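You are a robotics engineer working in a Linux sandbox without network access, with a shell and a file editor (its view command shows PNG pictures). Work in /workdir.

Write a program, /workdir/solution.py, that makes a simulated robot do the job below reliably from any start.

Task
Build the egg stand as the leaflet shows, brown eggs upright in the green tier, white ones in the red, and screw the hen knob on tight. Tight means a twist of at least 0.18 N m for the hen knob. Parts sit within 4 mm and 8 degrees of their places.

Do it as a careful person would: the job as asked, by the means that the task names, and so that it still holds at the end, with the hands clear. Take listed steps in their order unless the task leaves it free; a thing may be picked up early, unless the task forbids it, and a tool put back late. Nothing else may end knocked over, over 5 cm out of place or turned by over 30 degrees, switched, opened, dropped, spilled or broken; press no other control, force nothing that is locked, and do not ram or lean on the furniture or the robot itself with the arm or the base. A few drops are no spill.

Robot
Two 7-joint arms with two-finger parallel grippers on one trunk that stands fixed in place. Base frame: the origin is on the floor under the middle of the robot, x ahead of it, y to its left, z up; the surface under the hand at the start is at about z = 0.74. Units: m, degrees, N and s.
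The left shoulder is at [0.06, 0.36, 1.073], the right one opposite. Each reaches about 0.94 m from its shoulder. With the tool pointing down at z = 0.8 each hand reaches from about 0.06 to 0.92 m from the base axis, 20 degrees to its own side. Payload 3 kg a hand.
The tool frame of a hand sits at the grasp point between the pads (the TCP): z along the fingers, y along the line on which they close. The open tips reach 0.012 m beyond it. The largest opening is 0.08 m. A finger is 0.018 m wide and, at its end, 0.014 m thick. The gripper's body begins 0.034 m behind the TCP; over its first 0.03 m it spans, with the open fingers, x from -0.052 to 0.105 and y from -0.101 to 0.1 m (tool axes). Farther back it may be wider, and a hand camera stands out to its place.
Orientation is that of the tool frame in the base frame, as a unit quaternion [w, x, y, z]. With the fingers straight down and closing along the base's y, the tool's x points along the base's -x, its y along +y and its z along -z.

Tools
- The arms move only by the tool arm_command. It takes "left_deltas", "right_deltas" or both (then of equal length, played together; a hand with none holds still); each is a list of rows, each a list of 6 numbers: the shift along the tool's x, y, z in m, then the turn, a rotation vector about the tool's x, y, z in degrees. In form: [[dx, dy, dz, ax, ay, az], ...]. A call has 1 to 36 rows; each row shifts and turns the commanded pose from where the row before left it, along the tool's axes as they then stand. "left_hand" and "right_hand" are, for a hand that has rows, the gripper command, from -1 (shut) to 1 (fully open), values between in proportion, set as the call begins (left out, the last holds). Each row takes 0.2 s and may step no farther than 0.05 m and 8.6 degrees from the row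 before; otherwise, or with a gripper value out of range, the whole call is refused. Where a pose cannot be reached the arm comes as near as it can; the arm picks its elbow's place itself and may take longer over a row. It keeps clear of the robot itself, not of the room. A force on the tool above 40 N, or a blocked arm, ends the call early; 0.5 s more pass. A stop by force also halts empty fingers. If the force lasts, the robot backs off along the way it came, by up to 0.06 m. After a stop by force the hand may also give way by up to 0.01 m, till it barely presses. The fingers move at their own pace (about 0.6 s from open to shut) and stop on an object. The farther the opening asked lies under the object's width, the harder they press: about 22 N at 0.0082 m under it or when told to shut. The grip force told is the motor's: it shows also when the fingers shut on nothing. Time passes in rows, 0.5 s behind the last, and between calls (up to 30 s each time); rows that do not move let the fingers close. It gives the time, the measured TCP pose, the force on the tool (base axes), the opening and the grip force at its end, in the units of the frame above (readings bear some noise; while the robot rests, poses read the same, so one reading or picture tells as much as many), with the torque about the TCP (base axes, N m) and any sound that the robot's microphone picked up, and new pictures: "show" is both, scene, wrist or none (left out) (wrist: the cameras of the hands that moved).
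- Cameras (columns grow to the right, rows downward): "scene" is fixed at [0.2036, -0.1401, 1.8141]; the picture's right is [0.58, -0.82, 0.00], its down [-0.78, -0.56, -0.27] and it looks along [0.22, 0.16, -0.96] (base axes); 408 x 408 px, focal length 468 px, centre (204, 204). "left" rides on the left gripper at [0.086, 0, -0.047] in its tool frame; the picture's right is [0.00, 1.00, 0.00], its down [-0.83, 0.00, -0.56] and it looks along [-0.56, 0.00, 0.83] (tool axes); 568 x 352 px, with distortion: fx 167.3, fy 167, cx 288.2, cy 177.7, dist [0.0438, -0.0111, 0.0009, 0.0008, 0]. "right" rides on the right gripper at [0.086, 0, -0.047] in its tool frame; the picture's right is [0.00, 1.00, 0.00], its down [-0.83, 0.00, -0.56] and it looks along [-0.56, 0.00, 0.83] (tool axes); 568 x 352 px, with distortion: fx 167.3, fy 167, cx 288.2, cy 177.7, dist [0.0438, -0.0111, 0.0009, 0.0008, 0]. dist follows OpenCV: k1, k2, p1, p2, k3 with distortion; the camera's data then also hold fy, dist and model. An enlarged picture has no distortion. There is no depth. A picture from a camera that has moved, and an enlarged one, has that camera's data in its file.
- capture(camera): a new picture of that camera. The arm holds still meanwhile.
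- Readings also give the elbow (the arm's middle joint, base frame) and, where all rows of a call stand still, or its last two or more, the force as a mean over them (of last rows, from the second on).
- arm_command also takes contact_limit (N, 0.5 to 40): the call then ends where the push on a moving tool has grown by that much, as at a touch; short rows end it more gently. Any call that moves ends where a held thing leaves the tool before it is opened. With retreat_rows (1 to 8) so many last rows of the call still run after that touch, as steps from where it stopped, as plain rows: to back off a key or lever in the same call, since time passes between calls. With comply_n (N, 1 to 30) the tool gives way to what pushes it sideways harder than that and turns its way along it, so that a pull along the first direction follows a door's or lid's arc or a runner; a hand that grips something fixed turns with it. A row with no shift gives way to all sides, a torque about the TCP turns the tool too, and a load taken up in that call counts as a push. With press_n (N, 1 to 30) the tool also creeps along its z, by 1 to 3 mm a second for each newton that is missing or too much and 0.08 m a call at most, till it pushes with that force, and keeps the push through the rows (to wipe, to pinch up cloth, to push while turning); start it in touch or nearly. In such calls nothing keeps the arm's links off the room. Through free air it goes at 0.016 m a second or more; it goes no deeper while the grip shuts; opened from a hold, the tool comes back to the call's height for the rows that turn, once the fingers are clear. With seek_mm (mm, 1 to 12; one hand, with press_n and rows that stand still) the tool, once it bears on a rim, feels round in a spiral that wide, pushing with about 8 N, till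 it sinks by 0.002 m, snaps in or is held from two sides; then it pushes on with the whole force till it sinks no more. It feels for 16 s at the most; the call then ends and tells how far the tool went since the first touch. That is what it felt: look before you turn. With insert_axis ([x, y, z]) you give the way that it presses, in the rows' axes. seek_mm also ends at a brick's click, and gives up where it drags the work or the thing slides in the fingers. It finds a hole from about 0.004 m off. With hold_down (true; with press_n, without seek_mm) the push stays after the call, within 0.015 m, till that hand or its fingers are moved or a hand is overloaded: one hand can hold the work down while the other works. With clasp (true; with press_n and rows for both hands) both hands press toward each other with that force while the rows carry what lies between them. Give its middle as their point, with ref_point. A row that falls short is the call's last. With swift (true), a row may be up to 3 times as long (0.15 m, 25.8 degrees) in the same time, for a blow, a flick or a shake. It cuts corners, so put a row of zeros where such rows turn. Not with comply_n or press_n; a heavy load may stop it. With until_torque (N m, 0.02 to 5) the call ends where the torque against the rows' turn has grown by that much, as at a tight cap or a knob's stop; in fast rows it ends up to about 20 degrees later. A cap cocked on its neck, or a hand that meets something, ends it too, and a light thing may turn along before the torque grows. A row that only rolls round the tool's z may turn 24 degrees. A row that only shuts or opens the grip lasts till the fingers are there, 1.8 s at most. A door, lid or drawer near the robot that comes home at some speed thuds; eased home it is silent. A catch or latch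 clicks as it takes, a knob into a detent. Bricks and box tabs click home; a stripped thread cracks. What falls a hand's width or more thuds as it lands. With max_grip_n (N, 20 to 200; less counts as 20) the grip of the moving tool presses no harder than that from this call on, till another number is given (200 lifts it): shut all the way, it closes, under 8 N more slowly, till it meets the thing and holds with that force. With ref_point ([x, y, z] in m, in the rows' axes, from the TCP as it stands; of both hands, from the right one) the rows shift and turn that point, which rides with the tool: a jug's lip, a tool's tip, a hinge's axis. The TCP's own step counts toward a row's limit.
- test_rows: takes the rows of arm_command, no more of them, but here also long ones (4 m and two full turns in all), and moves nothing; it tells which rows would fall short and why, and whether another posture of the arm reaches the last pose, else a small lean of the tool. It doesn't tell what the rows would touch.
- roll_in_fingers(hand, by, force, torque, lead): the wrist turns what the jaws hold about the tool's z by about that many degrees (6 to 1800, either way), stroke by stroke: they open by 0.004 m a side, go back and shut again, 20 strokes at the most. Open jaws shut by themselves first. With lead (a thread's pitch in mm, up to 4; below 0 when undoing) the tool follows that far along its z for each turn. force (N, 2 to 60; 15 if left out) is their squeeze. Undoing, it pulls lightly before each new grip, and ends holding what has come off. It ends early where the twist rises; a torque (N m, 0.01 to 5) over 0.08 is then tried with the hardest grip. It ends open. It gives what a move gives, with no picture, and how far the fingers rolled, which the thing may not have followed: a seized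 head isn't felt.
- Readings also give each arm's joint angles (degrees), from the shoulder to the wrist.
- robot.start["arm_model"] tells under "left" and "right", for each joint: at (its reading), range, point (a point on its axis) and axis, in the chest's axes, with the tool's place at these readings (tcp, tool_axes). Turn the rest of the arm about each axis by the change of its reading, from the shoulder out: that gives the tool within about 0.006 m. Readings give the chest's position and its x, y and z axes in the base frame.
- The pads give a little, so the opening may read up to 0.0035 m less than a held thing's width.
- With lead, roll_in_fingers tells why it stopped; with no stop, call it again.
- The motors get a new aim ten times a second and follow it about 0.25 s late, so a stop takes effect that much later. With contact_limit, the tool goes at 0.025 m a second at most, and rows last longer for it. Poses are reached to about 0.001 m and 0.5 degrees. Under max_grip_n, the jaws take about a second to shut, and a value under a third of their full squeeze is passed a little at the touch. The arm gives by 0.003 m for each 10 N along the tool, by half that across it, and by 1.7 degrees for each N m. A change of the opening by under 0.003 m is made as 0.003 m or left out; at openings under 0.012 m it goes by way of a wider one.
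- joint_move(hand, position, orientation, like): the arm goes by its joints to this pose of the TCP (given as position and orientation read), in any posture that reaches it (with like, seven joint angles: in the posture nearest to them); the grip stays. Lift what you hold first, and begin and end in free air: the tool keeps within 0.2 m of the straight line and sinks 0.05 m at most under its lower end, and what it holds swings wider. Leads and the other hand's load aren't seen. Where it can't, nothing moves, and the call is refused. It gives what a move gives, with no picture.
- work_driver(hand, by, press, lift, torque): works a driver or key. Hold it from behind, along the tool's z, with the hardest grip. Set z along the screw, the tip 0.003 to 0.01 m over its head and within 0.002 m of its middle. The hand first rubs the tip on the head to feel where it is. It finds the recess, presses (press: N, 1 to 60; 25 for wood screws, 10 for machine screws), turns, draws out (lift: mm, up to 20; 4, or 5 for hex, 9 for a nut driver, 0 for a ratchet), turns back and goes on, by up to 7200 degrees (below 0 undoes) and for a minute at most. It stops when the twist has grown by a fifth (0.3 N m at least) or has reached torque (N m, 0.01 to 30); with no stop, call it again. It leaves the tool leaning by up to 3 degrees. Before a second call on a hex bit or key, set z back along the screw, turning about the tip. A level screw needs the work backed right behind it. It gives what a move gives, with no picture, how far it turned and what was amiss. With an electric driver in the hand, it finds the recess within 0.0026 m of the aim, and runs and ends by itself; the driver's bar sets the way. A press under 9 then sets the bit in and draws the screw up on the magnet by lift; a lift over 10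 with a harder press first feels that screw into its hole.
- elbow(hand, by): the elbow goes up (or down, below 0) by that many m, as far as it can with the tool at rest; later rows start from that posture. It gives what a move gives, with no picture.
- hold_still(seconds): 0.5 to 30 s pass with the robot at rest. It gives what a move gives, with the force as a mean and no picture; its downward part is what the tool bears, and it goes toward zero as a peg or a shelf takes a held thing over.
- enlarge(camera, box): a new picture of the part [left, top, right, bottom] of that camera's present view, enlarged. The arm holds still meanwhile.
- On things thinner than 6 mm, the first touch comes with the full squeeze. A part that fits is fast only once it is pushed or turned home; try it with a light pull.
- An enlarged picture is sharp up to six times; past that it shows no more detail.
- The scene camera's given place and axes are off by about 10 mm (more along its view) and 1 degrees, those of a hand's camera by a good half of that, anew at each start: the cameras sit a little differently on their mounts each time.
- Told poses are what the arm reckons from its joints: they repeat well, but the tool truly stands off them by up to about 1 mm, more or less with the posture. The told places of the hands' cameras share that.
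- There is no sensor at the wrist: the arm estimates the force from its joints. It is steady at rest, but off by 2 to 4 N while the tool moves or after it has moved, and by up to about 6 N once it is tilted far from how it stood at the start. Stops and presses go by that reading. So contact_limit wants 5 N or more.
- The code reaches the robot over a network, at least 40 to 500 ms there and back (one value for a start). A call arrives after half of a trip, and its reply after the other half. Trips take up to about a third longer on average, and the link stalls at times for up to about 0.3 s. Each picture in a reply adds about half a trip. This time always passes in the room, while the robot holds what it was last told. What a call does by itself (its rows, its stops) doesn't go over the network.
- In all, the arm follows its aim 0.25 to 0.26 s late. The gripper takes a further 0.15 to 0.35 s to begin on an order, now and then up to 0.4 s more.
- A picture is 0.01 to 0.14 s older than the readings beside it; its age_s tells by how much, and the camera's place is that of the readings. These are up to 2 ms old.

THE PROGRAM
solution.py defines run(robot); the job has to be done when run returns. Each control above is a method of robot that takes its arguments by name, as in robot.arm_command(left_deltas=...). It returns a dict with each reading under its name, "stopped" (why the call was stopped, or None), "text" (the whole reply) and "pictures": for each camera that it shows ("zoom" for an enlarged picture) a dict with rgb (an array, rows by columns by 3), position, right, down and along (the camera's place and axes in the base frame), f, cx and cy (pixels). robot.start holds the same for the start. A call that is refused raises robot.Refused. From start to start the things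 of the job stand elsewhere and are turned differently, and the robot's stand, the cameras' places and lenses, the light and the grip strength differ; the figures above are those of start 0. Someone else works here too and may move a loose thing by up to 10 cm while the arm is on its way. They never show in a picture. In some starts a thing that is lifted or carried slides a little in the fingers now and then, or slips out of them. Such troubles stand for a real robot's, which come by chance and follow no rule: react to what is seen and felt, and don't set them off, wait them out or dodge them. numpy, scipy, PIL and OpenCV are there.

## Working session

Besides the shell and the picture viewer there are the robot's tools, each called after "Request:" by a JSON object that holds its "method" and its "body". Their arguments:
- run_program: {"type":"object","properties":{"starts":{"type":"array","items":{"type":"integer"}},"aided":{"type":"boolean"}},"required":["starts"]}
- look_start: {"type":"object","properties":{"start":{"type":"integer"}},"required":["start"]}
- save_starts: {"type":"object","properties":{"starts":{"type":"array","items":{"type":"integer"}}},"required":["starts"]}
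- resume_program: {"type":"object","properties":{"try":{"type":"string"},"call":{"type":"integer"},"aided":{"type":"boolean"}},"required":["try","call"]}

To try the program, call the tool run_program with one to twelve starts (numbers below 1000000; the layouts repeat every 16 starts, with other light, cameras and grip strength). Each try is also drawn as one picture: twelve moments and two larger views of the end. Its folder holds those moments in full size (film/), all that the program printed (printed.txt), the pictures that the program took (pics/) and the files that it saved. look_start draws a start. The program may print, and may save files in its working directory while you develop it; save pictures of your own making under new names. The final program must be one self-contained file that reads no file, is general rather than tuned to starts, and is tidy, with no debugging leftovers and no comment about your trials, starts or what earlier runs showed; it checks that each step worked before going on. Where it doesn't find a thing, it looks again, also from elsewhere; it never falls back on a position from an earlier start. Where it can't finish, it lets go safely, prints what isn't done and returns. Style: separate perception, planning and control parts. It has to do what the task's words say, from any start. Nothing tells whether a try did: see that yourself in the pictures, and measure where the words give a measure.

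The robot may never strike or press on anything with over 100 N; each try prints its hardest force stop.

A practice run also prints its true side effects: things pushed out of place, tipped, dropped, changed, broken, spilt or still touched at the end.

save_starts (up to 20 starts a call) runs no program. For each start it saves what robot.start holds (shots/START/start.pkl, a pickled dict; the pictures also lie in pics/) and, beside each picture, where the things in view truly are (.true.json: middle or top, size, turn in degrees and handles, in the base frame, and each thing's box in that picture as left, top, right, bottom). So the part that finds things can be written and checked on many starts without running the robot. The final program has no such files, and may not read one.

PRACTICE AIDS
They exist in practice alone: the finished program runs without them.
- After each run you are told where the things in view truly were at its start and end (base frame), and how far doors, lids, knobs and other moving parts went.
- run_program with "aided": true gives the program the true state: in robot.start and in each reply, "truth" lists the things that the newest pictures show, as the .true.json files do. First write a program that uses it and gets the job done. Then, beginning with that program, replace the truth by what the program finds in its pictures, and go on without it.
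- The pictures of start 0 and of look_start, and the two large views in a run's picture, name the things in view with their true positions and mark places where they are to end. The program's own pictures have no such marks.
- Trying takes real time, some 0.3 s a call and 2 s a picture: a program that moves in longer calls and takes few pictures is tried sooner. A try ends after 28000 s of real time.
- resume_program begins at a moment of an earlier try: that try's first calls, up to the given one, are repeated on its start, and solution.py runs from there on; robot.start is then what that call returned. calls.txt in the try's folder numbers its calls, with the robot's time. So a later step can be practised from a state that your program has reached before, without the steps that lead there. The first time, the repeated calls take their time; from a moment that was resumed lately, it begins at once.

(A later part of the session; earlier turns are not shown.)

```bash
cd /workdir && cat src/40_control.py src/25_finding.py
```

```text
# ======================================================================================
# Control
# ======================================================================================

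GIVE = 0.25 * MM  # How far hand and stand yield to each newton.


class Trouble(Exception):
    """A step did not go as planned; the job looks again and tries anew."""


class NoWay(Trouble):
    """A hand cannot get to a pose without coming too near something."""


class Arm:
    """One arm with its gripper and camera. It keeps track of the pose last commanded."""

    def __init__(self, robot, hand):
        self.robot, self.hand = robot, hand
        start = self.reply = robot.start
        chest = make_pose(start["chest position"], np.array(start["chest axes"]).T)
        self.chain = Chain(start["arm_model"][hand], chest)
        self.aim = self.pose
        self.lens = start["pictures"][hand]
        axes = Rotation.from_matrix(np.column_stack([self.lens[name] for name in ("right", "down", "along")]))
        self.camera = Camera(invert(self.pose) @ make_pose(self.lens["position"], axes.as_matrix()))

    def reading(self, name):
        return np.array(self.reply[f"{self.hand}_{name}"])

    @property
    def pose(self):
        w, x, y, z = self.reading("orientation")
        return make_pose(self.reading("position"), Rotation.from_quat([x, y, z, w]).as_matrix())

    @property
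    def opening(self):
        return float(self.reading("gripper_width"))

    @property
    def joints(self):
        return np.radians(self.reading("joint angles"))

    def photograph(self, points=None):
        """A picture from the hand's camera: the whole one, or the part that holds the points, enlarged."""
        if points is None:
            picture = self.robot.capture(camera=self.hand)["pictures"][self.hand]
        else:
            lens, size = self.lens, np.array(self.lens["rgb"].shape[1::-1])
            rays = Sight(self.pose @ self.camera.mount, 1.0).project(points)
            rays *= 1 + lens["dist"][0] * np.minimum((rays ** 2).sum(1, keepdims=True), 2)
            pixels = np.clip(rays * lens["f"] + (lens["cx"], lens["cy"]), 0, size)
            half = size / 2 * np.clip((np.ptp(pixels, axis=0) / size).max(), 0.18, 0.98)
            middle = np.clip((pixels.min(0) + pixels.max(0)) / 2, half, size - half)
            box = [int(value) for value in (*(middle - half), *(middle + half))]
            picture = self.robot.enlarge(camera=self.hand, box=box)["pictures"]["zoom"]
        return View(picture, self.camera, self.pose, self.opening)

    def row_to(self, pose):
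        """Moves the aim to a pose. Returns that step as a row, in whole tenths of a millimetre as the robot takes it."""
        step = invert(self.aim) @ pose
        shift, swing = step[:3, 3].round(4), np.degrees(turn_vector(step[:3, :3])).round(2)
        self.aim = self.aim @ make_pose(shift, turn(np.radians(swing)))
        return [*shift.tolist(), *swing.tolist()]

    def command(self, rows, **options):
        self.reply = self.robot.arm_command(**{f"{self.hand}_deltas": rows}, **options)
        return self.reply["stopped"]

    def move(self, *waypoints, step=0.03, step_degrees=8.0, **options):
        """Goes straight through the waypoints. Returns why it stopped early, or None."""
        poses = [self.aim]
        for waypoint in waypoints:
            if distance(poses[-1], waypoint) > 0.1 * MM or angle_between(poses[-1], waypoint) > 0.1:
                poses += between(poses[-1], waypoint, step, step_degrees)
        for first in range(1, len(poses), 36):
            stopped = self.command([self.row_to(pose) for pose in poses[first:first + 36]], **options)
            if not stopped and "out of reach" in self.reply["text"]:
                stopped = "out of reach"
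            if stopped:
                self.aim = self.pose
                return stopped
        return None

    def jump(self, pose, joints, path=()):
        """Goes by the joints to a pose in free air, in the given posture; if that is refused, along the path."""
        x, y, z, w = map(float, Rotation.from_matrix(pose[:3, :3]).as_quat())
        try:
            self.reply = self.robot.joint_move(hand=self.hand, position=pose[:3, 3].tolist(),
                                               orientation=[w, x, y, z], like=np.degrees(joints).tolist())
        except self.robot.Refused:
            return self.go(*path, pose, step=0.04)
        self.aim = pose
        if self.reply["stopped"] or distance(self.pose, pose) > 5 * MM:
            self.aim = self.pose
            raise Trouble(f"the {self.hand} arm did not arrive: {self.reply['stopped']}")

    def go(self, *waypoints, **options):
        stopped = self.move(*waypoints, **options)
        if stopped:
            raise Trouble(f"the {self.hand} hand was stopped: {stopped}")

    def lower(self, goal, force, slack):
        """Feels its way down to a pose. Returns whether it came within `slack` of it before it bore on something."""
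        last = np.inf
        while self.move(goal, step=0.003, contact_limit=force):
            short = self.pose[2, 3] - goal[2, 3]
            if short < slack or short > last - 3 * MM or self.opening < 3 * MM:
                return short < slack
            last = short
            self.move(shifted(goal, UP * (short + 4 * MM)))
        return True

    def set_opening(self, width):
        """Opens the fingers to a width; with 0, shuts them with the gentlest grip.

        Returns by how much that changed the force and the torque on the hand, which is free of the readings' offsets.
        """
        force, torque = self.reading("wrist_force"), self.reading("ft_torque")
        self.command([[0.0] * 6], max_grip_n=20, **{f"{self.hand}_hand": float(np.clip(width / 0.04 - 1, -1, 1))})
        return self.reading("wrist_force") - force, self.reading("ft_torque") - torque

    def press(self, force, **options):
        self.command([[0.0] * 6] * 8, press_n=force, **options)
        self.aim = at_height(self.aim, self.pose[2, 3] - GIVE * force)

    def screw(self, degrees, step_degrees, **options):
        """Rolls the hand clockwise and sinks with the thread, or the other way. Returns why it stopped early."""
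        poses = [self.aim @ make_pose(UP * THREAD_PITCH * angle / 360, about("z", angle))
                 for angle in np.linspace(0, degrees, int(np.ceil(abs(degrees) / step_degrees)) + 1)[1:]]
        return self.move(*poses, step_degrees=step_degrees + 1, **options)


# ======================================================================================
# Perception: finding the things and keeping track of them
# ======================================================================================

TABLE = 0.74
LIKELY, SURE, CLEAR = 0.55, 0.65, 0.72  # Scores from which a part is kept in mind, is believed, and needs no rival.


def leaning(tilts, yaws, rolls=(0,)):
    return [about("z", yaw) @ about("y", lean) @ about("z", roll) for lean, yaw, roll in product(tilts, yaws, rolls)]


COLLAR_RESTS = [np.eye(3), *leaning([35, 60], range(0, 360, 45)), *leaning([90], range(0, 180, 20))]
RESTS = {SHORT_COLLAR: COLLAR_RESTS, LONG_COLLAR: COLLAR_RESTS,
         EGG: [np.eye(3), *leaning([45], range(0, 360, 60)), *leaning([90], range(0, 360, 40))],
         HEN: [*leaning([0], range(0, 360, 30)), *leaning([90], range(0, 360, 20), (90, 270)),
               *leaning([90], range(0, 360, 30), (0, 45, 135, 180, 225, 315))]}
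STEPS = np.arange(-15, 16, 3) * MM
ACROSS = np.array(list(product(STEPS, STEPS, [0])))
SHAPES_OF_COLOUR = {"white": (EGG, HEN), "brown": (EGG, SHORT_COLLAR, LONG_COLLAR)}


class Floorplan:
    """A grid over a part of the table."""
    STEP = 4 * MM

    def __init__(self, low=(0.16, -0.56), high=(1.14, 0.86)):
        self.x, self.y = np.meshgrid(*(np.arange(a, b, self.STEP) for a, b in zip(low, high)), indexing="ij")

    @classmethod
    def round(cls, point, radius):
        return cls(point[:2] - radius, point[:2] + radius)

    def at(self, z):
        return np.dstack([self.x, self.y, np.full(self.x.shape, z)])

    def locate(self, shape, evidence, z, yaws, allowed=True):
        """The level pose in which the shape's footprint stands out most from the evidence round it."""
        best, size = (-np.inf, None), 2 * int(shape.radius / self.STEP) + 15
        for yaw in yaws:
            footprint = np.zeros((size, size), np.uint8)
            cells = np.round((shape.points @ about("z", yaw).T)[:, :2] / self.STEP).astype(int) + size // 2
            footprint[cells[:, 0], cells[:, 1]] = 1
            footprint = cv2.morphologyEx(footprint, cv2.MORPH_CLOSE, np.ones((3, 3)))
            border = cv2.dilate(footprint, np.ones((11, 11))) - footprint
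            contrast = allowed * cv2.filter2D(evidence, -1, footprint / footprint.sum() - border / border.sum(),
                                              borderType=cv2.BORDER_CONSTANT)
            cell = np.unravel_index(np.argmax(contrast), contrast.shape)
            if contrast[cell] > best[0]:
                best = contrast[cell], make_pose((self.x[cell], self.y[cell], z), about("z", yaw))
        return best[1]

    def peaks(self, evidence, z, least):
        evidence = cv2.GaussianBlur(evidence, (0, 0), 6 * MM / self.STEP, borderType=cv2.BORDER_CONSTANT)
        cells = (evidence >= ndimage.maximum_filter(evidence, 7)) & (evidence > least)
        return list(zip(evidence[cells], self.at(z)[cells]))


def edge_support(things, shifts, views):
    """For each shift of the things, how many edges of the right direction lie near their outlines."""
    total, count = np.zeros(len(shifts)), 10
    for view, thing in product(views, things):
        points, ways = view.outline(thing, things, count=50)
        if len(points) > 5:
            points = apply(thing.pose, points)
            x, y = view.across(points, ways @ thing.pose[:3, :3].T).T
            slide = view.project(thing.middle + shifts) - view.project(thing.middle)
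            grain = view.sample(view.grain, view.project(points) + slide[:, None])
            total += grain.reshape(len(shifts), -1) @ np.column_stack([x * x - y * y, 2 * x * y]).ravel()
            count += len(points)
    return total / count


def best_fit(guesses, views, others, reaches=(4, 3, 2, 1), freedom=FREE, axes=np.eye(3), by_colour=False):
    """Fits each guess at a thing and returns the one that the pictures bear out best."""
    for thing in guesses:
        fit([thing], views, others, reaches, [freedom], axes=axes)
        thing.score = agreement([thing], views, others) * (colour_agreement(thing, views, others) if by_colour else 1)
    return max(guesses, key=lambda thing: thing.score)


def upside_down(thing):
    flip = make_pose(thing.shape.middle, about("y", 180)) @ make_pose(-thing.shape.middle)
    return thing.moved(thing.pose @ flip)


def clashes(thing, other):
    """Whether two parts claim the same room."""
    return np.linalg.norm(thing.middle - other.middle) < 0.85 * (CORE[thing.shape] + CORE[other.shape])


class Scene:
    """What is known of the table: board, leaflet, foot, the parts on the stand and the loose ones."""

    def __init__(self, views, cameras):
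        self.seats = leaflet_order()
        self.loose, self.cameras = [], cameras
        plan, top = Floorplan(), TABLE + BOARD_SIZE[2] * MM
        self.board = self.find_board(plan, top, views)
        near = (np.abs(self.on_board(plan.at(top)))[..., :2] < (0.24, 0.47)).all(2)
        self.foot = Thing(FOOT, plan.locate(FOOT, share_of_colour("dark", plan.at(top), views), top, [0], near), "dark")
        fit([self.board, self.foot], views, (), (25, 18, 12, 8, 5), [LEVEL] * 2, self.cameras, 200)
        for view in views:
            view.camera.doubt = 1.5 * MM
            view.place()
        along = [self.board.moved(self.board.pose @ make_pose((0, shift * MM, 0))) for shift in range(-120, 121, 15)]
        self.board = best_fit(along, views, [self.foot], (10, 6, 3), SLIDING)
        self.loose = [self.locate_tier(shape, plan, views) for shape in TIERS]
        self.calibrate(views, (6, 4, 3, 2))
        self.leaflet = self.find_leaflet(plan, views)
        self.clutter = self.find_clutter(plan, views)

    # ---- the board and what stands round it

    def find_board(self, plan, top, views):
        def warmth(camera, points, percentile=50):
            tones = [view.tones(points) for view in views if view.camera is camera]
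            return np.percentile(np.concatenate([value[seen] for value, _, seen in tones]), percentile)

        for camera in self.cameras:
            camera.table_warmth = warmth(camera, plan.at(TABLE), 80)
            camera.board_warmth = camera.table_warmth - 0.12
        cream, white = (share_of_colour(colour, plan.at(top), views) for colour in ("cream", "white"))
        pose = plan.locate(BOARD, cream + 0.5 * white, top, range(-24, 25, 3))
        near = np.linalg.norm(plan.at(top) - pose[:3, 3], axis=2) < 0.15
        pose = plan.locate(BOARD, cream + white, top, heading(pose) + np.arange(-3, 4), near)
        beside = np.concatenate([Floorplan((-0.14, y), (0.2, y + 0.06)).at(TABLE - top) for y in (-0.47, 0.41)], 1)
        for camera in self.cameras:
            camera.board_warmth = warmth(camera, apply(pose, Floorplan((-0.14, -0.15), (0.14, 0.37)).at(0)))
            camera.table_warmth = max(warmth(camera, apply(pose, beside)), camera.board_warmth + 0.08)
        return Thing(BOARD, pose)

    def find_leaflet(self, plan, views):
        behind = (np.abs(self.on_board(plan.at(TABLE)) - (0.35, 0, 0))[..., :2] < (0.11, 0.3)).all(2)
        white = share_of_colour("white", plan.at(TABLE), views)
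        leaflet = Thing(LEAFLET, plan.locate(LEAFLET_HEM, white, TABLE, range(-24, 25, 3), behind))
        fit([leaflet], views, [self.foot], (20, 12, 8, 5), [SLIDING], count=200)
        return leaflet

    def find_clutter(self, plan, views):
        """Points a hand's width over whatever covers the table beside the board."""
        ground, local = plan.at(TABLE), self.on_board(plan.at(TABLE))
        seen = sum(view.tones(ground)[2] for view in views) >= 2
        covered = seen & (share_of_colour("bare", ground, views) < 0.15)
        covered = ndimage.binary_opening(covered, np.ones((15, 15)))
        covered &= (np.abs(local[..., 1]) > 0.42) & (local[..., 0] > -0.12)
        rim = covered & ~ndimage.binary_erosion(covered)
        return np.concatenate([plan.at(TABLE + rise)[rim] for rise in np.arange(0.01, 0.08, 0.01)]
                              + [plan.at(TABLE + 0.08)[::2, ::2][covered[::2, ::2]]])

    def calibrate(self, views, reaches):
        """Fits the cameras' mounts together with the large things."""
        things = [self.board, self.foot, *(thing for thing in self.loose if thing.shape in TIERS)]
        fit(things, views, [thing for thing in self.loose if thing not in things], reaches,
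            [LEVEL] * len(things), self.cameras, 200)

    def on_board(self, points):
< truncated lines 294-337 >
...eturn len(empty) - len(self.like(model))

    def from_post(self, point):
        return np.linalg.norm((point - self.foot.pose[:3, 3])[..., :2], axis=-1)

    # ---- the loose parts

    def locate_tier(self, shape, plan, views):
        top = self.board.pose[2, 3]
        evidence = share_of_colour(TIERS[shape], plan.at(top + 4 * MM), views)
        return Thing(shape, plan.locate(shape, evidence, top, range(0, 90, 6)), TIERS[shape])

    def guesses(self, shape, colour, spot, views, resting=True):
        """Poses of a part near a spot: upright, and the three likeliest others. If resting, it bears on the ground."""
        found = []
        for rotation in RESTS[shape]:
            thing = Thing(shape, make_pose(spot - rotation @ shape.middle, rotation), colour)
            if resting:
                points = apply(thing.pose, shape.corners[::3]) + ACROSS[:, None]
                rest = (self.ground(points) - points[..., 2]).max(1)
                shifts = np.concatenate([ACROSS + np.outer(rest + rise * MM, UP) for rise in (-3, 0, 4)])
            else:
                shifts = np.concatenate([ACROSS + UP * rise for rise in STEPS])
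            support = edge_support([thing], shifts, views)
            thing.pose, thing.score = shifted(thing.pose, shifts[np.argmax(support)]), support.max()
            found.append(thing)
        return found[:1] + sorted(found[1:], key=lambda thing: -thing.score)[:3]

    def identify(self, spot, colour, views):
        """The part of this colour, in the pose, that best explains the pictures at a spot. Half seen, it is not sure."""
        views = sorted((view for view in views if view.sees(spot)), key=lambda view: -view.scale(spot))[:5]
        best = None
        for shape in SHAPES_OF_COLOUR[colour]:
            thing = best_fit(self.guesses(shape, colour, spot, views), views, self.around(spot), by_colour=True)
            if best is None or thing.score > best.score:
                best = thing
            if best.shape is EGG and best.score > CLEAR:
                break
        return best if self.in_sight(best, views) else replace(best, score=min(best.score, (LIKELY + SURE) / 2))

    def refit(self, thing, views):
        """Fits a loose part anew, in doubt also in other poses. A poorer look at the same place does not shake the belief."""
        guesses, others = [thing.moved(thing.pose)], self.around(thing.middle, thing)
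        if thing.shape is EGG and tilt(thing.pose) > 30:
            guesses.append(upside_down(thing))
        best = best_fit(guesses, views, others, by_colour=thing.shape in RESTS)
        if best.score < CLEAR and thing.shape in RESTS:
            rival = best_fit(self.guesses(thing.shape, thing.colour, thing.middle, views), views, others, by_colour=True)
            best = rival if rival.score > best.score + 0.03 else best
        stays = best.score > LIKELY and np.linalg.norm(best.middle - thing.middle) < 3 * MM
        thing.pose, thing.score = best.pose, max(best.score, stays * thing.score)
        self.settle(thing)

    def settle(self, thing):
        """Takes out the small errors of a part that must be bearing on the ground."""
        if thing.shape in COLLARS and tilt(thing.pose) > 120:
            thing.pose = upside_down(thing).pose
        base = thing.pose[:3, 3]
        if tilt(thing.pose) < 4 and base[2] < self.ground(base) + 3 * MM:
            level = about("z", heading(thing.pose))
            thing.pose = make_pose(thing.middle - level @ thing.shape.middle, level)
        points = thing.points
        gap = (points[:, 2] - self.ground(points)).min()
        if abs(gap) < 2.5 * MM and np.ptp(self.ground(points)) < MM:
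            thing.pose = shifted(thing.pose, -UP * gap)

    def spots(self, plan, views):
        """Places that show a part's colour in most pictures, the likeliest first."""
        spots = []
        for colour, rise in product(SHAPES_OF_COLOUR, (0.053, 0.035, 0.017)):
            points = plan.at(TABLE + rise)
            local, by_leaflet = self.on_board(points), apply(invert(self.leaflet.pose), points)
            room = points[..., 2] - self.ground(points) > (0.02 if colour == "white" and rise > 0.02 else 0.005)
            room &= (by_leaflet[..., 0] < -0.098 + 0.36 * rise) | (np.abs(by_leaflet[..., 1]) > 0.215)
            room &= (local[..., 0] > -0.2) & (sum(view.sees(points) for view in views) >= 2)
            peaks = plan.peaks(room * share_of_colour(colour, points, views, self.board), TABLE + rise, 0.4)
            spots += [(value + 5 * rise, spot, colour) for value, spot in peaks]
        return [(spot, colour) for _, spot, colour in sorted(spots, key=lambda spot: -spot[0])]

    def in_sight(self, thing, views):
        others = [other for other in self.around(thing.middle) if other is not self.board]
        return sum(view.exposed(thing, others) > 0.65 for view in views) >= 2

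    @property
    def missing(self):
        return len(self.seats) - len(self.stack) - sum(thing.score > SURE for thing in self.loose)

    def update(self, views, plan):
        """Checks the loose parts that the pictures show, and looks for those that are missing."""
        seen = [thing for thing in self.loose if self.in_sight(thing, views)]
        for thing in seen:
            self.refit(thing, views)
        doubtful = [thing for thing in seen if thing.score < SURE]
        self.loose = [thing for thing in self.loose if thing not in doubtful]
        if not self.missing:
            return
        found = list(doubtful)
        for shape, colour in TIERS.items():
            if self.lacking(Thing(shape, None, colour)) > 0:
                tier = self.locate_tier(shape, plan, views)
                found.append(best_fit([tier], views, self.around(tier.middle), (6, 4, 3, 2)))
        for spot, colour in self.spots(plan, views):
            sure = [*self.stack, *(thing for thing in (*self.loose, *found) if thing.score > SURE)]
            if not any(np.linalg.norm((spot - thing.middle)[:2]) < CORE[thing.shape] + 4 * MM for thing in sure):
                found.append(self.identify(spot, colour, views))
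        for thing in sorted(found, key=lambda thing: -thing.score):
            if thing.score > LIKELY:
                self.admit(thing, seen)

    def admit(self, thing, seen):
        """Adds a part in place of less likely ones. One too many stands for a near one out of sight: it was moved."""
        rivals = [other for other in (*self.stack, *self.loose) if clashes(thing, other)]
        if any(other in self.stack or other.score > thing.score for other in rivals):
            return
        self.loose = [other for other in self.loose if other not in rivals]
        if self.lacking(thing) <= 0:
            weaker = [other for other in self.like(thing) if other.score < min(SURE, thing.score)]
            unseen = [other for other in self.like(thing) if other not in seen and thing.score > SURE
                      and np.linalg.norm(other.middle - thing.middle) < 0.13]
            if not weaker and not unseen:
                return
            self.loose.remove(min(weaker, key=lambda other: other.score) if weaker else
                              min(unseen, key=lambda other: np.linalg.norm(other.middle - thing.middle)))
        self.settle(thing)
        self.loose.append(thing)
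        seen.append(thing)

    def confirm(self, thing, view):
        """Refines a part's place with a close picture. Returns whether the part still is where it was."""
        closer = best_fit([thing.moved(thing.pose)], [view], self.around(thing.middle, thing), (3, 2, 1, 1), RESTING)
        if closer.score < 0.45 or np.linalg.norm(closer.middle - thing.middle) > 4 * MM:
            return False
        thing.pose = closer.pose
        self.settle(thing)
        return True

    def find_in_hand(self, load, view):
        """A held part in the tool frame: as it was taken, unless the picture shows clearly that it has slid."""
        def slid(shift, degrees):
            return load.moved(view.tool @ make_pose(shift, about("y", degrees)) @ load.pose)

        axes, others = view.tool[:3, :3], self.around(view.tool[:3, 3])
        best = best_fit([slid(0, 0)], [view], others, (3, 2, 1, 1), IN_HAND, axes)
        if best.score < 0.6:
            swings = (0,) if load.shape is EGG else (-16, -8, 0, 8, 16)
            guesses = [slid(-axes[2] * drop * MM, degrees) for drop, degrees in product((0, 4, 8, 12), swings)]
            wider = best_fit(guesses, [view], others, (4, 3, 2, 1), IN_HAND, axes)
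            best = wider if wider.score > best.score + 0.15 else best
        return best.moved(invert(view.tool) @ best.pose) if best.score > 0.45 else load

    # ---- the stand

    def stand_at(self, pose):
        """The foot and the parts on it as they would be with the foot in a pose."""
        return [thing.moved(pose @ invert(self.foot.pose) @ thing.pose) for thing in (self.foot, *self.stack)]

    def place_foot(self, pose):
        pose = at_height(make_pose(pose[:3, 3], about("z", heading(pose))), self.foot.pose[2, 3])
        for thing in self.stack:
            thing.pose = pose @ invert(self.foot.pose) @ thing.pose
        self.foot.pose = pose

    def fit_stand(self, pose, views, freedom, held=()):
        """Fits the whole stand as one body, from a pose of its foot. Returns the foot, with the score of the whole."""
        others = [thing for thing in (*self.around(pose[:3, 3]), *held) if thing not in (self.foot, *self.stack)]
        parts = self.stand_at(pose)
        fit(parts, views, others, (4, 3, 2, 1), [freedom])
        return replace(parts[0], score=agreement(parts, views, others))

    def follow_stand(self, views, held=()):
        """Refines the stand's place and the twist of its tiers. Returns whether the pictures bear the stand out."""
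        foot = self.fit_stand(self.foot.pose, views, SHIFTING, held)
        if foot.score < 0.44 or distance(foot.pose, self.foot.pose) > 4 * MM:
            return False
        self.place_foot(make_pose(foot.pose[:3, 3], self.foot.pose[:3, :3]))
        for seat in self.seats:
            if seat.thing and seat.shape in TIERS:
                tier = best_fit([seat.thing.moved(seat.thing.pose)], views,
                                [*self.around(seat.thing.middle, seat.thing), *held], freedom=ON_POST)
                if tier.score > 0.6:
                    seat.thing.pose = make_pose(self.seated(seat).pose[:3, 3], tier.pose[:3, :3])
            elif seat.thing and seat.shape is EGG:
                seat.thing.pose = self.seated(seat).pose
        return True

    def find_foot(self, views):
        """Looks for the stand round its last place. Its square post, or the tiers on it, show its heading."""
        last = self.foot.pose
        plan, places, found = Floorplan.round(last[:3, 3], 0.2), [last[:3, 3]], []
        for part in (self.foot, *(thing for thing in self.stack if thing.shape in TIERS)):
            evidence = share_of_colour(part.colour, plan.at(part.pose[2, 3] + 5 * MM), views)
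            places.append(plan.locate(part.shape, evidence, last[2, 3], range(0, 90, 10))[:3, 3])
        for yaw in range(-45, 45, 9):
            poses = [make_pose(place, about("z", heading(last) + yaw)) for place in places]
            support = np.array([edge_support(self.stand_at(pose), ACROSS, views) for pose in poses])
            place, shift = np.unravel_index(np.argmax(support), support.shape)
            found.append(self.fit_stand(shifted(poses[place], ACROSS[shift]), views, SLIDING))
        best = max(found, key=lambda foot: foot.score)
        if best.score > 0.44:
            self.place_foot(best.pose)

    def look_for_seated(self, seat, views):
        """The seat's part, if the pictures show it in the seat or above it."""
        model = self.seated(seat)
        others = self.around(model.middle, seat.thing)
        if seat.shape is EGG:
            thing = best_fit([(seat.thing or model).moved((seat.thing or model).pose)], views, others, (5, 4, 3, 2, 1, 1))
            if thing.score < SURE:
                guesses = self.guesses(EGG, seat.colour, model.middle + UP * 6 * MM, views, resting=False)
                thing = max(thing, best_fit(guesses, views, others), key=lambda thing: thing.score)
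        else:
            shifts = np.outer(np.arange(0, STUD_TOP - seat.pose[2, 3], 2 * MM), UP)
            guesses = [model.moved(model.pose)]
            for yaw in range(0, 360, 20) if seat.shape is HEN else [0]:
                guess = model.moved(model.pose @ make_pose(rotation=about("z", yaw)))
                support = edge_support([guess], shifts, views)
                guesses.append(Thing(seat.shape, shifted(guess.pose, shifts[np.argmax(support)]), seat.colour, support.max()))
            guesses[1:] = sorted(guesses[1:], key=lambda guess: -guess.score)[:3]
            thing = best_fit(guesses, views, others, freedom=ON_POST * (1, 1, 1, 1, 1, 4 if seat.shape is HEN else 1))
        return thing if thing.score > 0.6 else None

    def sits(self, thing, seat):
        """Whether a part is in its seat. The hen counts as soon as it stands on the stud."""
        offset = thing.middle - self.seated(seat).middle
        if seat.shape is HEN:
            return self.from_post(thing.pose[:3, 3]) < 3 * MM and -3 * MM < offset[2] < 11 * MM and tilt(thing.pose) < 8
        if seat.shape is EGG:
            return np.linalg.norm(offset[:2]) < 3.2 * MM and abs(offset[2]) < 5 * MM and tilt(thing.pose) < 5.5
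        return np.linalg.norm(offset) < 3.5 * MM

    def fill(self, seat, thing):
        """Notes that a part sits in a seat. Only the hen's own pose is kept, for it is yet to be turned down."""
        seat.thing = thing if seat.shape is HEN else self.seated(seat)
        self.loose = [other for other in self.loose if other is not thing and not clashes(other, seat.thing)]

    def doubts(self, views, served):
        """Of the seat last served and the eggs in sight, those that the pictures do not show to be in order."""
        doubts = []
        for seat in self.seats:
            if seat.thing and (seat is served or seat.shape is EGG and self.in_sight(seat.thing, views)):
                thing = self.look_for_seated(seat, views)
                if not thing or not self.sits(thing, seat):
                    doubts.append(seat)
                elif seat.shape is HEN:
                    self.fill(seat, thing)
        return doubts

    def review(self, seat, views):
        """Settles what is in a seat. What sits badly counts as loose; what the post runs through cannot be gone."""
        thing = self.look_for_seated(seat, views)
        if thing and self.sits(thing, seat):
            self.fill(seat, thing)
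        elif thing and thing.score > SURE:
            seat.thing = None
            self.admit(thing, [])
        elif not thing and seat.thing and seat.shape in (EGG, HEN) and self.in_sight(seat.thing, views):
            seat.thing = None
```

```bash
cd /workdir && cat src/30_planning.py
```

```text
# ======================================================================================
# Planning
# ======================================================================================

def cloud(spacing, *boxes):
    """Points over the faces of boxes, each given by its x, y and z ranges in millimetres."""
    points = []
    for box in np.array(boxes, float):
        grid = np.array(list(product(*(np.linspace(a, b, 2 + int((b - a) / spacing)) for a, b in box))))
        points.append(grid[(grid[..., None] == box).any((1, 2))])
    return np.concatenate(points) * MM


FINGER = cloud(4, ((-9, 9), (0, 14.5), (-7, 12)), ((-11.5, 11.5), (1, 21), (-20, -7)), ((-11.5, 11.5), (3, 27), (-34, -20)))
HAND_BODY = np.concatenate([
    cloud(7, ((-16, 16), (-102, 102), (-46, -34)), ((-25, 25), (-102, 102), (-70, -46)), ((-53, 0), (-23, 23), (-90, -46)),
          ((25, 80), (-12, 12), (-100, -62))),
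    apply(make_pose((0.0887, 0, -0.064), about("y", -34)), cloud(7, ((-11, 11), (-18, 18), (-15, 15)))),
    cloud(12, ((-32, 32), (-102, 102), (-105, -70)), ((-46, 46), (-93, 93), (-170, -105))),
    cloud(20, ((-50, 50), (-50, 50), (-260, -170)))])
ARM_JOINT = Shape(ball((125, 125, 125), (0, 0, 0)), spacing=20 * MM).points
PARKING = {"left": make_pose((0.28, 0.53, 1.2), tool_down(-90)), "right": make_pose((0.28, -0.53, 1.2), tool_down(90))}
OPEN_TABLE = {"left": np.array([0.48, 0.28, 1.0]), "right": np.array([0.48, -0.1, 1.0])}
STEEPEST_LEAN, CARRY_HEIGHT, STROKE, SHOVE = 63, 0.96, 180, 0.03
AWKWARD = 5.0  # A plan that costs more gives way to setting the part down elsewhere first.
VIEW_ANGLES = ((45, 0, 0), (32, 0, 0.2), (32, 15, 0.2), (18, 20, 0.6), (55, -12, 0.4))  # slope, lean, price


def hand_points(*openings):
    """Points over the hand, in the tool frame, with the fingers at each of the openings."""
    fingers = np.concatenate([FINGER + (0, opening / 2, 0) for opening in openings])
    return np.concatenate([fingers, fingers * (1, -1, 1), HAND_BODY])


def arm_points(chain, joints):
    """Points over the wrist and the forearm, for each posture."""
    _, points, _ = chain.forward(joints)
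    elbow, wrist = points[:, 3, None], points[:, 4, None]
    return np.concatenate([wrist + share * (elbow - wrist) + ARM_JOINT for share in (0, 0.2, 0.4)], 1)


def spread(poses, points):
    """The points as they lie with each of the poses."""
    return points @ poses[:, :3, :3].transpose(0, 2, 1) + poses[:, None, :3, 3]


def spun(pose, yaws):
    """The pose turned about the vertical through its origin."""
    return np.array([make_pose(pose[:3, 3], about("z", yaw) @ pose[:3, :3]) for yaw in yaws])


def lean_of(tools):
    return np.degrees(np.arccos(np.clip(-tools[..., 2, 2], -1, 1)))


def upright_frame(thing):
    """A part's pose; for a round one, the one of its like poses in which y is level."""
    if thing.shape not in ROUND:
        return thing.pose
    x, y, _ = thing.pose[:3, 2]
    return make_pose(thing.pose[:3, 3], about("z", np.degrees(np.arctan2(y, x))) @ about("y", tilt(thing.pose)))


def lying_rests(thing):
    """Ways to lay down a part that is not upright: as it would rest, then rolled ever more as it lies now."""
    if thing.shape is not HEN:
        return [about("y", np.clip(tilt(thing.pose), 87, 105) if thing.shape is EGG else 90)]
    roll = np.degrees(np.arctan2(thing.pose[2, 1], -thing.pose[2, 0]))
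    return [about("y", 90) @ about("z", angle) for angle in np.linspace(90 * np.sign(roll), roll, 3)]


def lifted(poses, level):
    poses = np.array(poses)
    poses[..., 2, 3] = np.maximum(poses[..., 2, 3], level)
    return poses


class Relief:
    """Heights of things on a millimetre grid. Hands and parts come down on it from straight above."""

    def __init__(self, points, ground=None):
        self.corner = points[:, :2].min(0) - 0.06
        self.tops = np.zeros(np.ceil((np.ptp(points[:, :2], axis=0) + 0.12) / MM).astype(int), np.float32)
        np.maximum.at(self.tops, self.cells(points), points[:, 2])
        self.floor, self.widened = np.zeros_like(self.tops), {}
        if ground:
            self.floor[:] = ground(self.corner + np.dstack(np.indices(self.tops.shape)) * MM)

    def cells(self, points):
        cells = np.round((points[..., :2] - self.corner) / MM).astype(np.int32)
        return tuple(np.clip(cells[..., axis], 0, self.tops.shape[axis] - 1) for axis in (0, 1))

    def heights(self, margin):
        """The heights with everything grown by a margin in millimetres."""
        if margin not in self.widened:
            heights = np.maximum(self.tops + 0.7 * margin * MM, self.floor + MM)
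            for form, share in ((cv2.MORPH_CROSS, 0.586), (cv2.MORPH_RECT, 0.414)):
                heights = cv2.dilate(heights, cv2.getStructuringElement(form, (3, 3)), iterations=round(share * margin))
            self.widened[margin] = heights
        return self.widened[margin]

    def gap(self, points, margin):
        """How far a set of points may sink before it comes within the margin of something."""
        return (points[..., 2] - self.heights(margin)[self.cells(points)]).min(-1)

    def crowding(self, points):
        """For each set of points, a cost that grows as it nears something: infinite where it may touch."""
        cost, cells = np.full(len(points), np.inf), self.cells(points)
        for margin, price in ((3, 1.6), (5, 0.7), (8, 0.25), (14, 0)):
            cost[(points[..., 2] > self.heights(margin)[cells]).all(1)] = price
        return cost


@dataclass(eq=False)
class Grip:
    """A way to hold a part: tool poses in the part's frame that differ by a turn about its axis."""
    poses: np.ndarray
    lean: float
    width: float
    opening: float
    cost: float


def grips(height, width, turns, leans, backs, cost=0.0, roll=0, ahead=0):
    """Grips on a point of the part, with the fingers short of it by one of `backs`, at best the first."""
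    point = np.array([ahead, 0, height]) * MM
    return [Grip(np.array([make_pose(point, about("z", spin) @ about("x", roll) @ tool_down(0, lean))
                           @ make_pose(-UP * back * MM) for spin in turns]), lean + roll, width * MM, (width + room) * MM,
                 cost + min(abs(lean), 60) / 50 + abs(back - backs[0]) / 5 + (16 - room) / 10)
            for lean, back, room in product(leans, backs, (16, 9))]


def both_ways(*angles):
    return sorted({sign * angle for angle in angles for sign in (1, -1)})


def end_grips(length, cost=2, ahead=0):
    return [grip for roll in both_ways(90) for grip in grips(length / 2, length, ALL_ROUND, [0], (3, 7), cost, roll, ahead)]


def collar_grips(length, heights):
    return end_grips(length) + [grip for rank, height in enumerate(heights)
                                for grip in grips(height, 29, ALL_ROUND, ANY_LEAN, (5.5, 8.5), 0.2 * rank)]


def pinches(thing):
    """Grips from above across a part's middle, in any direction. The part may turn as the fingers close."""
    found = []
    for yaw, lean in product(ALL_ROUND, both_ways(0, 12, 24)):
        tool = make_pose(thing.middle, tool_down(yaw, lean))
        x, y, _ = apply(invert(tool), thing.points).T
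        low, high = y[np.abs(x) < 9 * MM].min(), y[np.abs(x) < 9 * MM].max()
        poses = [invert(upright_frame(thing)) @ tool @ make_pose((0, (low + high) / 2, -back * MM)) for back in (2, 5)]
        if high - low < 0.065:
            found.append(Grip(np.array(poses), lean, 0.6 * (high - low), high - low + 0.011, 3 + abs(lean) / 50))
    return found


ALL_ROUND, QUARTERS = range(0, 360, 15), range(0, 360, 90)
FLANKS, CHEST_AND_TAIL = ([way + skew for way in ways for skew in both_ways(0, 6, 12)] for ways in ((0, 180), (90, 270)))
ANY_LEAN = both_ways(0, 8, 16, 24, 34, 40, 45, 57, 72, 90)
HEN_GRIP = grips(29, 26, (0, 180), [0], [2])[0]
GRIPS = {EGG: grips(24.5, 42, ALL_ROUND, ANY_LEAN + both_ways(110, 125), (3, 6)) + end_grips(56),
         SHORT_COLLAR: collar_grips(18, [9]), LONG_COLLAR: collar_grips(40, [28, 20, 12]),
         GREEN_TIER: grips(15.5, 28, QUARTERS, both_ways(0, 10), (6, 8)),
         RED_TIER: grips(15.5, 28, QUARTERS, both_ways(0, 10), (5, 8)),
         HEN: [*grips(29, 26, FLANKS, ANY_LEAN + both_ways(110), (2, 6)),
               *grips(26.5, 40, CHEST_AND_TAIL, [57, 61], (5, 7.5)),
               *grips(28, 40, CHEST_AND_TAIL, both_ways(72, 90, 110), (4, 7)),
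               *grips(8, 26, ALL_ROUND, both_ways(90, 110), (3, 6), 0.3), *end_grips(58, 4, 9), *end_grips(51, 4.5, -14)]}
TURNING_OPENING = 0.06
RAISING_LEAN = {EGG: -45, SHORT_COLLAR: -45, LONG_COLLAR: -45, HEN: 57}


@dataclass(eq=False)
class Plan:
    """One hand takes a part with a grip (the tool's pose in the part's frame) and leaves it at a goal pose."""
    hand: str
    thing: Thing
    grip: np.ndarray
    width: float
    opening: float
    goal: np.ndarray
    cost: float
    seat: Seat = None
    kind: str = ""


@dataclass(eq=False)
class Leg:
    """Poses through free air, the arm's posture at the last of them, and the goal that lies under it."""
    path: list
    joints: np.ndarray
    goal: np.ndarray


class Planner:
    """Chooses viewpoints, grips, places and routes. It moves nothing."""

    def __init__(self, scene, chains, gone=(), added=()):
        self.scene, self.chains, self.gone, self.added = scene, chains, gone, added
        self.in_the_clear = set()

    def relief(self, without=None):
        things = [thing for thing in (*self.scene.things(without)[1:], *self.added) if thing not in self.gone]
        board = apply(self.scene.board.pose, [*BOARD.corners, (0, WALL, 0)]) * (1, 1, 0)
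        return Relief(np.concatenate([board, self.scene.clutter, *(thing.points for thing in things)]), self.scene.ground)

    def strain(self, hand, tools, relief):
        """What it costs the arm to be at the poses and above them: infinite where it cannot."""
        chain = self.chains[hand]
        joints, cost = chain.solve(np.concatenate([tools, lifted(tools, CARRY_HEIGHT)]))
        joints, cost = joints[:len(tools)], cost[:len(tools)] + 0.5 * cost[len(tools):]
        forearm, other = arm_points(chain, joints), HANDS[1 - HANDS.index(hand)]
        from_hand = np.linalg.norm((spread(tools, np.outer((0, -0.25), UP)) - PARKING[other][:3, 3])[..., :2], axis=2).min(1)
        from_shoulder = np.linalg.norm(forearm - self.chains[other].shoulder, axis=2).min(1)
        cost[(relief.gap(forearm, 14) < 0) | (from_hand < 0.22) | (from_shoulder < 0.185)] = np.inf
        cost += 25 * np.clip(0.225 - from_shoulder, 0, None)
        return joints, cost + 0.1 * np.abs(joints[:, 6] - chain.limits[6].mean())

    # ---- looking

    def viewpoints(self, point, hand):
        """A hand, by choice the given one, and two poses from which its camera sees a point from different sides."""
        scene, relief, best = self.scene, self.relief(), (np.inf, None, None)
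        blockers = [thing for thing in scene.things()[1:] if np.linalg.norm(thing.middle - point) > 0.02]
        probes = point + np.array([(0, 0, 0), (15, 0, -5), (-15, 0, -5), (0, 15, -5), (0, -15, -5)]) * MM
        for choice, camera in zip(HANDS, scene.cameras):
            tools, prices = [], []
            for yaw, (slope, lean, price), level in product(range(0, 360, 30), VIEW_ANGLES, (0.96, 1.02)):
                rotation = tool_down(yaw, lean)
                offset = rotation @ camera.mount[:3, 3]
                height = level + offset[2] - point[2]
                eye = point + about("z", yaw) @ (-np.tan(np.radians(slope)), 0, 1) * height
                tools.append(make_pose(eye - offset, rotation))
                prices.append(price + 5 * height + (0 if choice == hand else 0.6))
            tools, prices = np.array(tools), np.array(prices)
            free = (relief.gap(spread(tools, hand_points(0.08)[::3]), 25) > 0.015) & (tools[:, 0, 3] > 0.25)
            tools, prices = tools[free], prices[free] + self.strain(choice, tools[free], relief)[1]
            order = [i for i in np.argsort(prices)[:45] if np.isfinite(prices[i])]
            sights = [Sight(tools[i] @ camera.mount) for i in order]
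            prices = prices[order] + [4 * sight.hidden(probes, blockers).mean() for sight in sights]
            rays = [(sight.eye - point) / np.linalg.norm(sight.eye - point) for sight in sights]
            for a, b in combinations(range(len(order)), 2):
                parallax = np.degrees(np.arccos(np.clip(rays[a] @ rays[b], -1, 1)))
                cost = prices[a] + prices[b] + max(0, 50 - parallax) / 8
                if cost < best[0]:
                    best = cost, choice, [tools[order[a]], tools[order[b]]]
        return best[1:]

    # ---- going somewhere

    def route(self, hand, start, goal, opening, load=None):
        """The leg from above the start to above the goal, as low as is safe; or None."""
        chain, relief, points = self.chains[hand], self.relief(), hand_points(opening)[::3]
        if load:
            points = np.concatenate([points, load.points[::3]])
        for level in np.arange(0.80, 1.14, 0.02):
            ends = lifted([start, goal], level)
            if relief.gap(spread(ends, points), 20).min() < 0.01:
                continue
            (first, last), cost = chain.solve(ends, spare=False)
            count = 2 + int(max(distance(*ends) / 0.025, np.degrees(np.abs(last - first)).max() / 6))
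            postures = np.linspace(first, last, count)
            path = chain.forward(postures)[0]
            gap = min(relief.gap(spread(path, points), 20).min(), relief.gap(arm_points(chain, postures), 20).min())
            if np.isfinite(cost).all() and gap > (0.01 if load else 0.03):
                return Leg([ends[0], *path[1:-1], ends[1]], last, goal)
        return None

    def way(self, hand, start, goal, opening, load=None):
        """The legs that lead to a goal: one, or else two by way of the open table. There may be none."""
        direct = self.route(hand, start, goal, opening, load)
        if direct:
            return [direct]
        for share, end in product((0.5, 1), (start, goal)):
            stop = shifted(end, share * (OPEN_TABLE[hand] - end[:3, 3]))
            legs = [self.route(hand, *ends, opening, load) for ends in ((start, stop), (stop, goal))]
            if all(legs):
                return legs
        return []

    # ---- moving parts

    def ease(self, tools, points, relief):
        """What the hand's lean and its nearness to other things cost at each pose."""
        lean = lean_of(tools)
        cost = np.where(lean < STEEPEST_LEAN, (lean / 45) ** 2, np.inf)
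        level = np.isfinite(cost)
        cost[level] += relief.crowding(spread(tools[level], points))
        return cost

    def effort(self, hand, tools, cost, relief, stroke=False):
        """The costs of the likelier poses with the arm's strain added; infinite for the rest."""
        chosen = [i for i in np.argsort(cost)[:80] if np.isfinite(cost[i])]
        total, chain = np.full(len(tools), np.inf), self.chains[hand]
        if chosen:
            joints, strain = self.strain(hand, tools[chosen], relief)
            joints[:, 6] += np.radians(STROKE) * chain.roll_sense
            total[chosen] = cost[chosen] + strain + (chain.strain(joints) if stroke else 0)
        return total

    def transfer(self, thing, goals, prices, relief, choices, stroke=False):
        """The cheapest plan that brings a part into one of the goal poses, all of the same tilt; or None."""
        frames = [upright_frame(part) for part in (thing, upside_down(thing))[:1 + (thing.shape in COLLARS)]]
        at_start, at_goal, best = Relief(thing.points), Relief(thing.moved(goals[0]).points), None
        for grip, frame in product(sorted(choices, key=lambda grip: grip.cost), frames):
            bound = (best.cost - 0.3 if best else np.inf) - grip.cost
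            if prices.min() > bound:
                break
            picks, landings = frame @ grip.poses, goals[0] @ grip.poses
            steep = np.maximum(lean_of(picks), lean_of(landings)) < STEEPEST_LEAN
            if not steep.any():
                continue
            picks, poses, open_hand = picks[steep], grip.poses[steep], hand_points(grip.opening)
            points = hand_points(grip.opening, grip.width)
            cost = self.ease(picks, points, relief)
            for tools, part in ((picks, at_start), (landings[steep], at_goal)):
                free = np.flatnonzero(np.isfinite(cost))
                cost[free[part.gap(spread(tools[free], open_hand), 2) < 0]] = np.inf
            if stroke:
                points = spread(spun(np.eye(4), range(0, STROKE + 1, 30)), points[::2]).reshape(-1, 3)
            for hand in HANDS if cost.min() + prices.min() < bound else ():
                taking = self.effort(hand, picks, cost, relief)
                if taking.min() + prices.min() < bound:
                    pose = poses[np.argmin(taking)]
                    leaving = self.effort(hand, goals @ pose, prices + self.ease(goals @ pose, points, relief), relief, stroke)
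                    total, own = grip.cost + taking.min() + leaving.min(), invert(thing.pose) @ frame
                    if total < (best.cost if best else np.inf):
                        goal = goals[np.argmin(leaving)] @ invert(own)
                        best = Plan(hand, thing, own @ pose, grip.width, grip.opening, goal, total)
        return best

    def to_seat(self, thing, seat, relief=None):
        """The plan that takes a part straight to its seat. A part for the post is let go once the post guides it."""
        pose, height = self.scene.seated(seat).pose, seat.pose[2, 3]
        rises = [0] if seat.shape is EGG or height > 0.12 else np.arange(max(0.094, height + MM), 0.122, 0.006) - height
        goals = np.concatenate([spun(shifted(pose, UP * rise), QUARTERS if seat.shape in TIERS else ALL_ROUND)
                                for rise in rises])
        choices = [HEN_GRIP] if seat.shape is HEN else [grip for grip in GRIPS[seat.shape] if abs(grip.lean) <= 45]
        plan = self.transfer(thing, goals, 40 * (goals[:, 2, 3] - goals[0, 2, 3]), relief or self.relief(thing),
                             choices, seat.shape is HEN)
        return plan and replace(plan, seat=seat, kind="to_seat")

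    def room(self, relief, points):
        """How far the points are from the nearest thing that stands higher than the board."""
        bare = relief.heights(3) < self.scene.board.pose[2, 3] + 4 * MM
        return cv2.distanceTransform(bare.astype(np.uint8), cv2.DIST_L2, 5)[relief.cells(points)] * MM

    def free_spots(self, thing, seat, relief, later):
        """Open places on the board, with their prices, from which an upright part could go to its seat."""
        scene = self.scene
        spots = apply(scene.board.pose, Floorplan((-0.124, -0.352), (0.125, 0.353)).at(0)[::4, ::4].reshape(-1, 3))
        room = self.room(relief, spots) - thing.shape.radius
        prices = 15 * np.clip(0.06 - room, 0, None) + 12 * np.clip(0.2 - scene.from_post(spots), 0, None)
        prices += np.linalg.norm(spots - thing.middle, axis=1)
        prices[(room < 0.008) | (scene.from_post(spots) < 0.11 + thing.shape.radius)] = np.inf
        found = []
        while np.isfinite(prices.min()) and len(found) < 16:
            spot, price = spots[np.argmin(prices)], prices.min()
            prices[np.linalg.norm(spots - spot, axis=1) < 0.045] = np.inf
            onward = self.to_seat(thing.moved(make_pose(spot)), seat, later)
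            if onward and onward.cost < AWKWARD - 1:
                found.append((spot, price + 0.5 * onward.cost))
        return found

    def raising(self, shape, lying, upright, relief):
        """For each of the lying poses, what it would cost to bring a part from there into an upright one."""
        grip = max((grip for grip in GRIPS[shape] if grip.lean == RAISING_LEAN[shape]),
                   key=lambda grip: (grip.width, -grip.cost))
        pose = grip.poses[np.argmin(np.abs((lying[0] @ grip.poses)[:, 2, 1]) + lean_of(lying[0] @ grip.poses) / 200)]
        picks, places, points = lying @ pose, upright @ pose, hand_points(grip.opening)
        taking, leaving = self.ease(picks, points, relief), self.ease(places, points, relief)
        return np.min([self.effort(hand, picks, taking, relief) + self.effort(hand, places, leaving, relief).min()
                       for hand in HANDS], 0)

    def aside(self, thing, seat, choices=None):
        """The plan that sets a part down where it is easy to take: upright, or failing that as it lies."""
        def rests(rotation):
            body = thing.shape.corners @ rotation.T
            offset = make_pose(-body.mean(0) * (1, 1, 0) - UP * body[:, 2].min(), rotation)
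            return np.concatenate([spun(make_pose(spot), yaws) @ offset for spot, _ in spots])

        relief, later, yaws = self.relief(thing), self.foreseen(seat).relief(thing), range(0, 360, 30)
        spots, choices = self.free_spots(thing, seat, relief, later), choices or GRIPS[thing.shape]
        if not spots:
            return None
        prices, upright = np.repeat([price for _, price in spots], len(yaws)), rests(np.eye(3))
        onward = np.zeros(len(upright))
        if thing.shape is HEN:
            tools = np.concatenate([upright @ pose for pose in HEN_GRIP.poses])
            onward = self.ease(tools, hand_points(HEN_GRIP.opening), later).reshape(2, -1).min(0)
        plan = None
        for drop in (0, 4, 8) if thing.shape is SHORT_COLLAR else (0,):
            goals = lifted(upright, upright[0, 2, 3] + drop * MM)
            plan = plan or self.transfer(thing, goals, prices + onward + drop / 2, relief, choices)
        if not plan and thing.shape in RAISING_LEAN and tilt(thing.pose) > 30:
            ways = [rests(rotation) for rotation in lying_rests(thing)]
            upright = upright if thing.shape is HEN else spun(shifted(self.scene.seated(seat).pose, UP * 0.1), yaws)
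            prices += 0.5 * self.raising(thing.shape, ways[0], upright, later)
            for lying in ways:
                plan = plan or self.transfer(thing, lying, prices, relief, choices)
        return plan and replace(plan, seat=seat, kind="aside")

    def pinch(self, thing, seat):
        """The plan that sets aside a part at which no proper grip has room."""
        plan = self.aside(thing, seat, pinches(thing))
        return plan and replace(plan, kind="pinch")

    def shove(self, thing, seat):
        """The plan to push a part, with shut fingers, to where it has more room."""
        relief, own, points, best = self.relief(thing), Relief(thing.points), hand_points(0), None
        ways = np.array([about("z", yaw)[:, 0] for yaw in ALL_ROUND])
        gains = self.room(relief, thing.middle + ways * SHOVE) - self.room(relief, thing.middle)
        for yaw, way, gain in zip(ALL_ROUND, ways, gains):
            track = thing.points + way * np.linspace(0.1, 1, 10)[:, None, None] * SHOVE
            if gain < 8 * MM or relief.gap(track, 0).min() < -3 * MM or np.ptp(self.scene.ground(track[-1])) > MM:
                continue
            behind = ((thing.middle - thing.points) @ way).max() + 0.019
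            tools = spun(make_pose(thing.middle - way * behind, tool_down()), yaw + np.array(QUARTERS))
            stroke = np.linspace(0, SHOVE + 0.01, 8)
            for tool in tools:
                swept = apply(tool, points) + way * stroke[:, None, None]
                tool[2, 3] -= min(relief.gap(swept, 3).min(), own.gap(swept[0], 2)) - MM
            bite = thing.points[:, 2].max() - (tools[:, 2, 3] - 12 * MM)
            for hand in HANDS:
                cost = self.effort(hand, tools, np.where(bite > 7 * MM, 3 - 60 * gain - 60 * bite, np.inf), relief)
                if cost.min() < (best.cost if best else np.inf):
                    best = Plan(hand, thing, invert(thing.pose) @ tools[np.argmin(cost)], 0, 0,
                                shifted(thing.pose, way * (SHOVE + 0.01)), cost.min(), seat, "shove")
        return best

    def tightening(self, seat):
        """The plan for a hand to take the hen on the stud, with a whole stroke of the wrist to spare."""
        hen = seat.thing
        pose = lifted(make_pose(self.scene.seated(seat).pose[:3, 3], about("z", heading(hen.pose))), hen.pose[2, 3])
        relief, tools = self.relief(hen), pose @ HEN_GRIP.poses
        points = spread(spun(np.eye(4), range(0, STROKE + 1, 30)), hand_points(TURNING_OPENING)[::2]).reshape(-1, 3)
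        costs = [self.effort(hand, tools, self.ease(tools, points, relief), relief, True) for hand in HANDS]
        hand, side = np.unravel_index(np.argmin(costs), (2, 2))
        plan = Plan(HANDS[hand], hen, HEN_GRIP.poses[side], HEN_GRIP.width, TURNING_OPENING, pose, np.min(costs))
        return plan if np.isfinite(plan.cost) else None

    def next_move(self, thing, seat):
        """The plan that takes a part to its seat, or to a better place on the way there."""
        direct = self.to_seat(thing, seat)
        detour = None if direct and direct.cost < AWKWARD else self.aside(thing, seat)
        return detour if detour and (not direct or detour.cost < direct.cost + 2) else direct

    # ---- deciding what comes next

    def allotment(self):
        """For each empty seat in turn, a loose part. Those nearest to the post go first, and before them a tipped
        collar, which needs a leaning hand and so the room of a bare stand."""
        scene, allotted = self.scene, {}
        for seat in scene.seats:
            spare = [thing for thing in scene.like(seat) if thing not in allotted.values()]
            if spare and not seat.thing:
                allotted[seat] = min(spare, key=lambda thing: np.linalg.norm(thing.middle - scene.seated(seat).middle)
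                                     + 10 * scene.from_post(thing.middle)
                                     - 10 * (thing.shape is SHORT_COLLAR and tilt(thing.pose) > 15))
        return allotted

    def foreseen(self, seat):
        """A planner for the table as it will be when a seat's turn comes."""
        earlier = [other for other in self.scene.seats[:self.scene.seats.index(seat)] if not other.thing]
        allotted = self.allotment()
        return Planner(self.scene, self.chains, [allotted.get(other) for other in earlier],
                       [self.scene.seated(other) for other in earlier])

    def hemmed_in(self, thing, seat):
        """Whether a part lies so near the post that the growing stand would touch it or bar the way to it."""
        later = self.foreseen(seat)
        wide = [part.points for part in later.added if part.shape in (EGG, *TIERS)]
        if not wide or not 0.08 < self.scene.from_post(thing.middle) < 0.22:
            return False
        tall = thing.points[:, 2].max() > self.scene.board.pose[2, 3] + 0.04
        if Relief(np.concatenate(wide)).gap(thing.points, 22 if tall else 6) < 0:
            return True
        plan = later.next_move(thing, seat)
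        return not plan or plan.cost > AWKWARD * (1 if plan.kind == "to_seat" else 1.5)

    def rescue(self, thing, seat):
        """A plan that frees a part which no hand can take: a neighbour is set aside, or the part is pushed."""
        near = sorted(((np.linalg.norm(other.middle - thing.middle), other, place)
                       for place, other in self.allotment().items() if other is not thing), key=lambda entry: entry[0])
        for way in (Planner.aside, Planner.shove, Planner.pinch):
            plan = way(self, thing, seat)
            for apart, other, place in near[:3]:
                if not plan and apart < 0.14 and way(Planner(self.scene, self.chains, [other]), thing, seat):
                    plan = self.aside(other, place)
            if plan:
                return plan
        return None

    def decide(self, seat):
        """The next plan on the way to filling a seat, or None."""
        allotted = self.allotment()
        for place, thing in allotted.items():
            if thing not in self.in_the_clear and self.hemmed_in(thing, place):
                plan = self.rescue(thing, place)
                if plan:
                    return plan
            else:
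                self.in_the_clear.add(thing)
        for thing in sorted(self.scene.like(seat), key=lambda thing: thing is not allotted[seat]):
            plan = self.next_move(thing, seat)
            if plan:
                return plan
        return self.rescue(allotted[seat], seat)

    def anew(self, plan, thing):
        """A plan of the same kind, made for the part as it is seen now."""
        return getattr(self, plan.kind)(thing, plan.seat)
```

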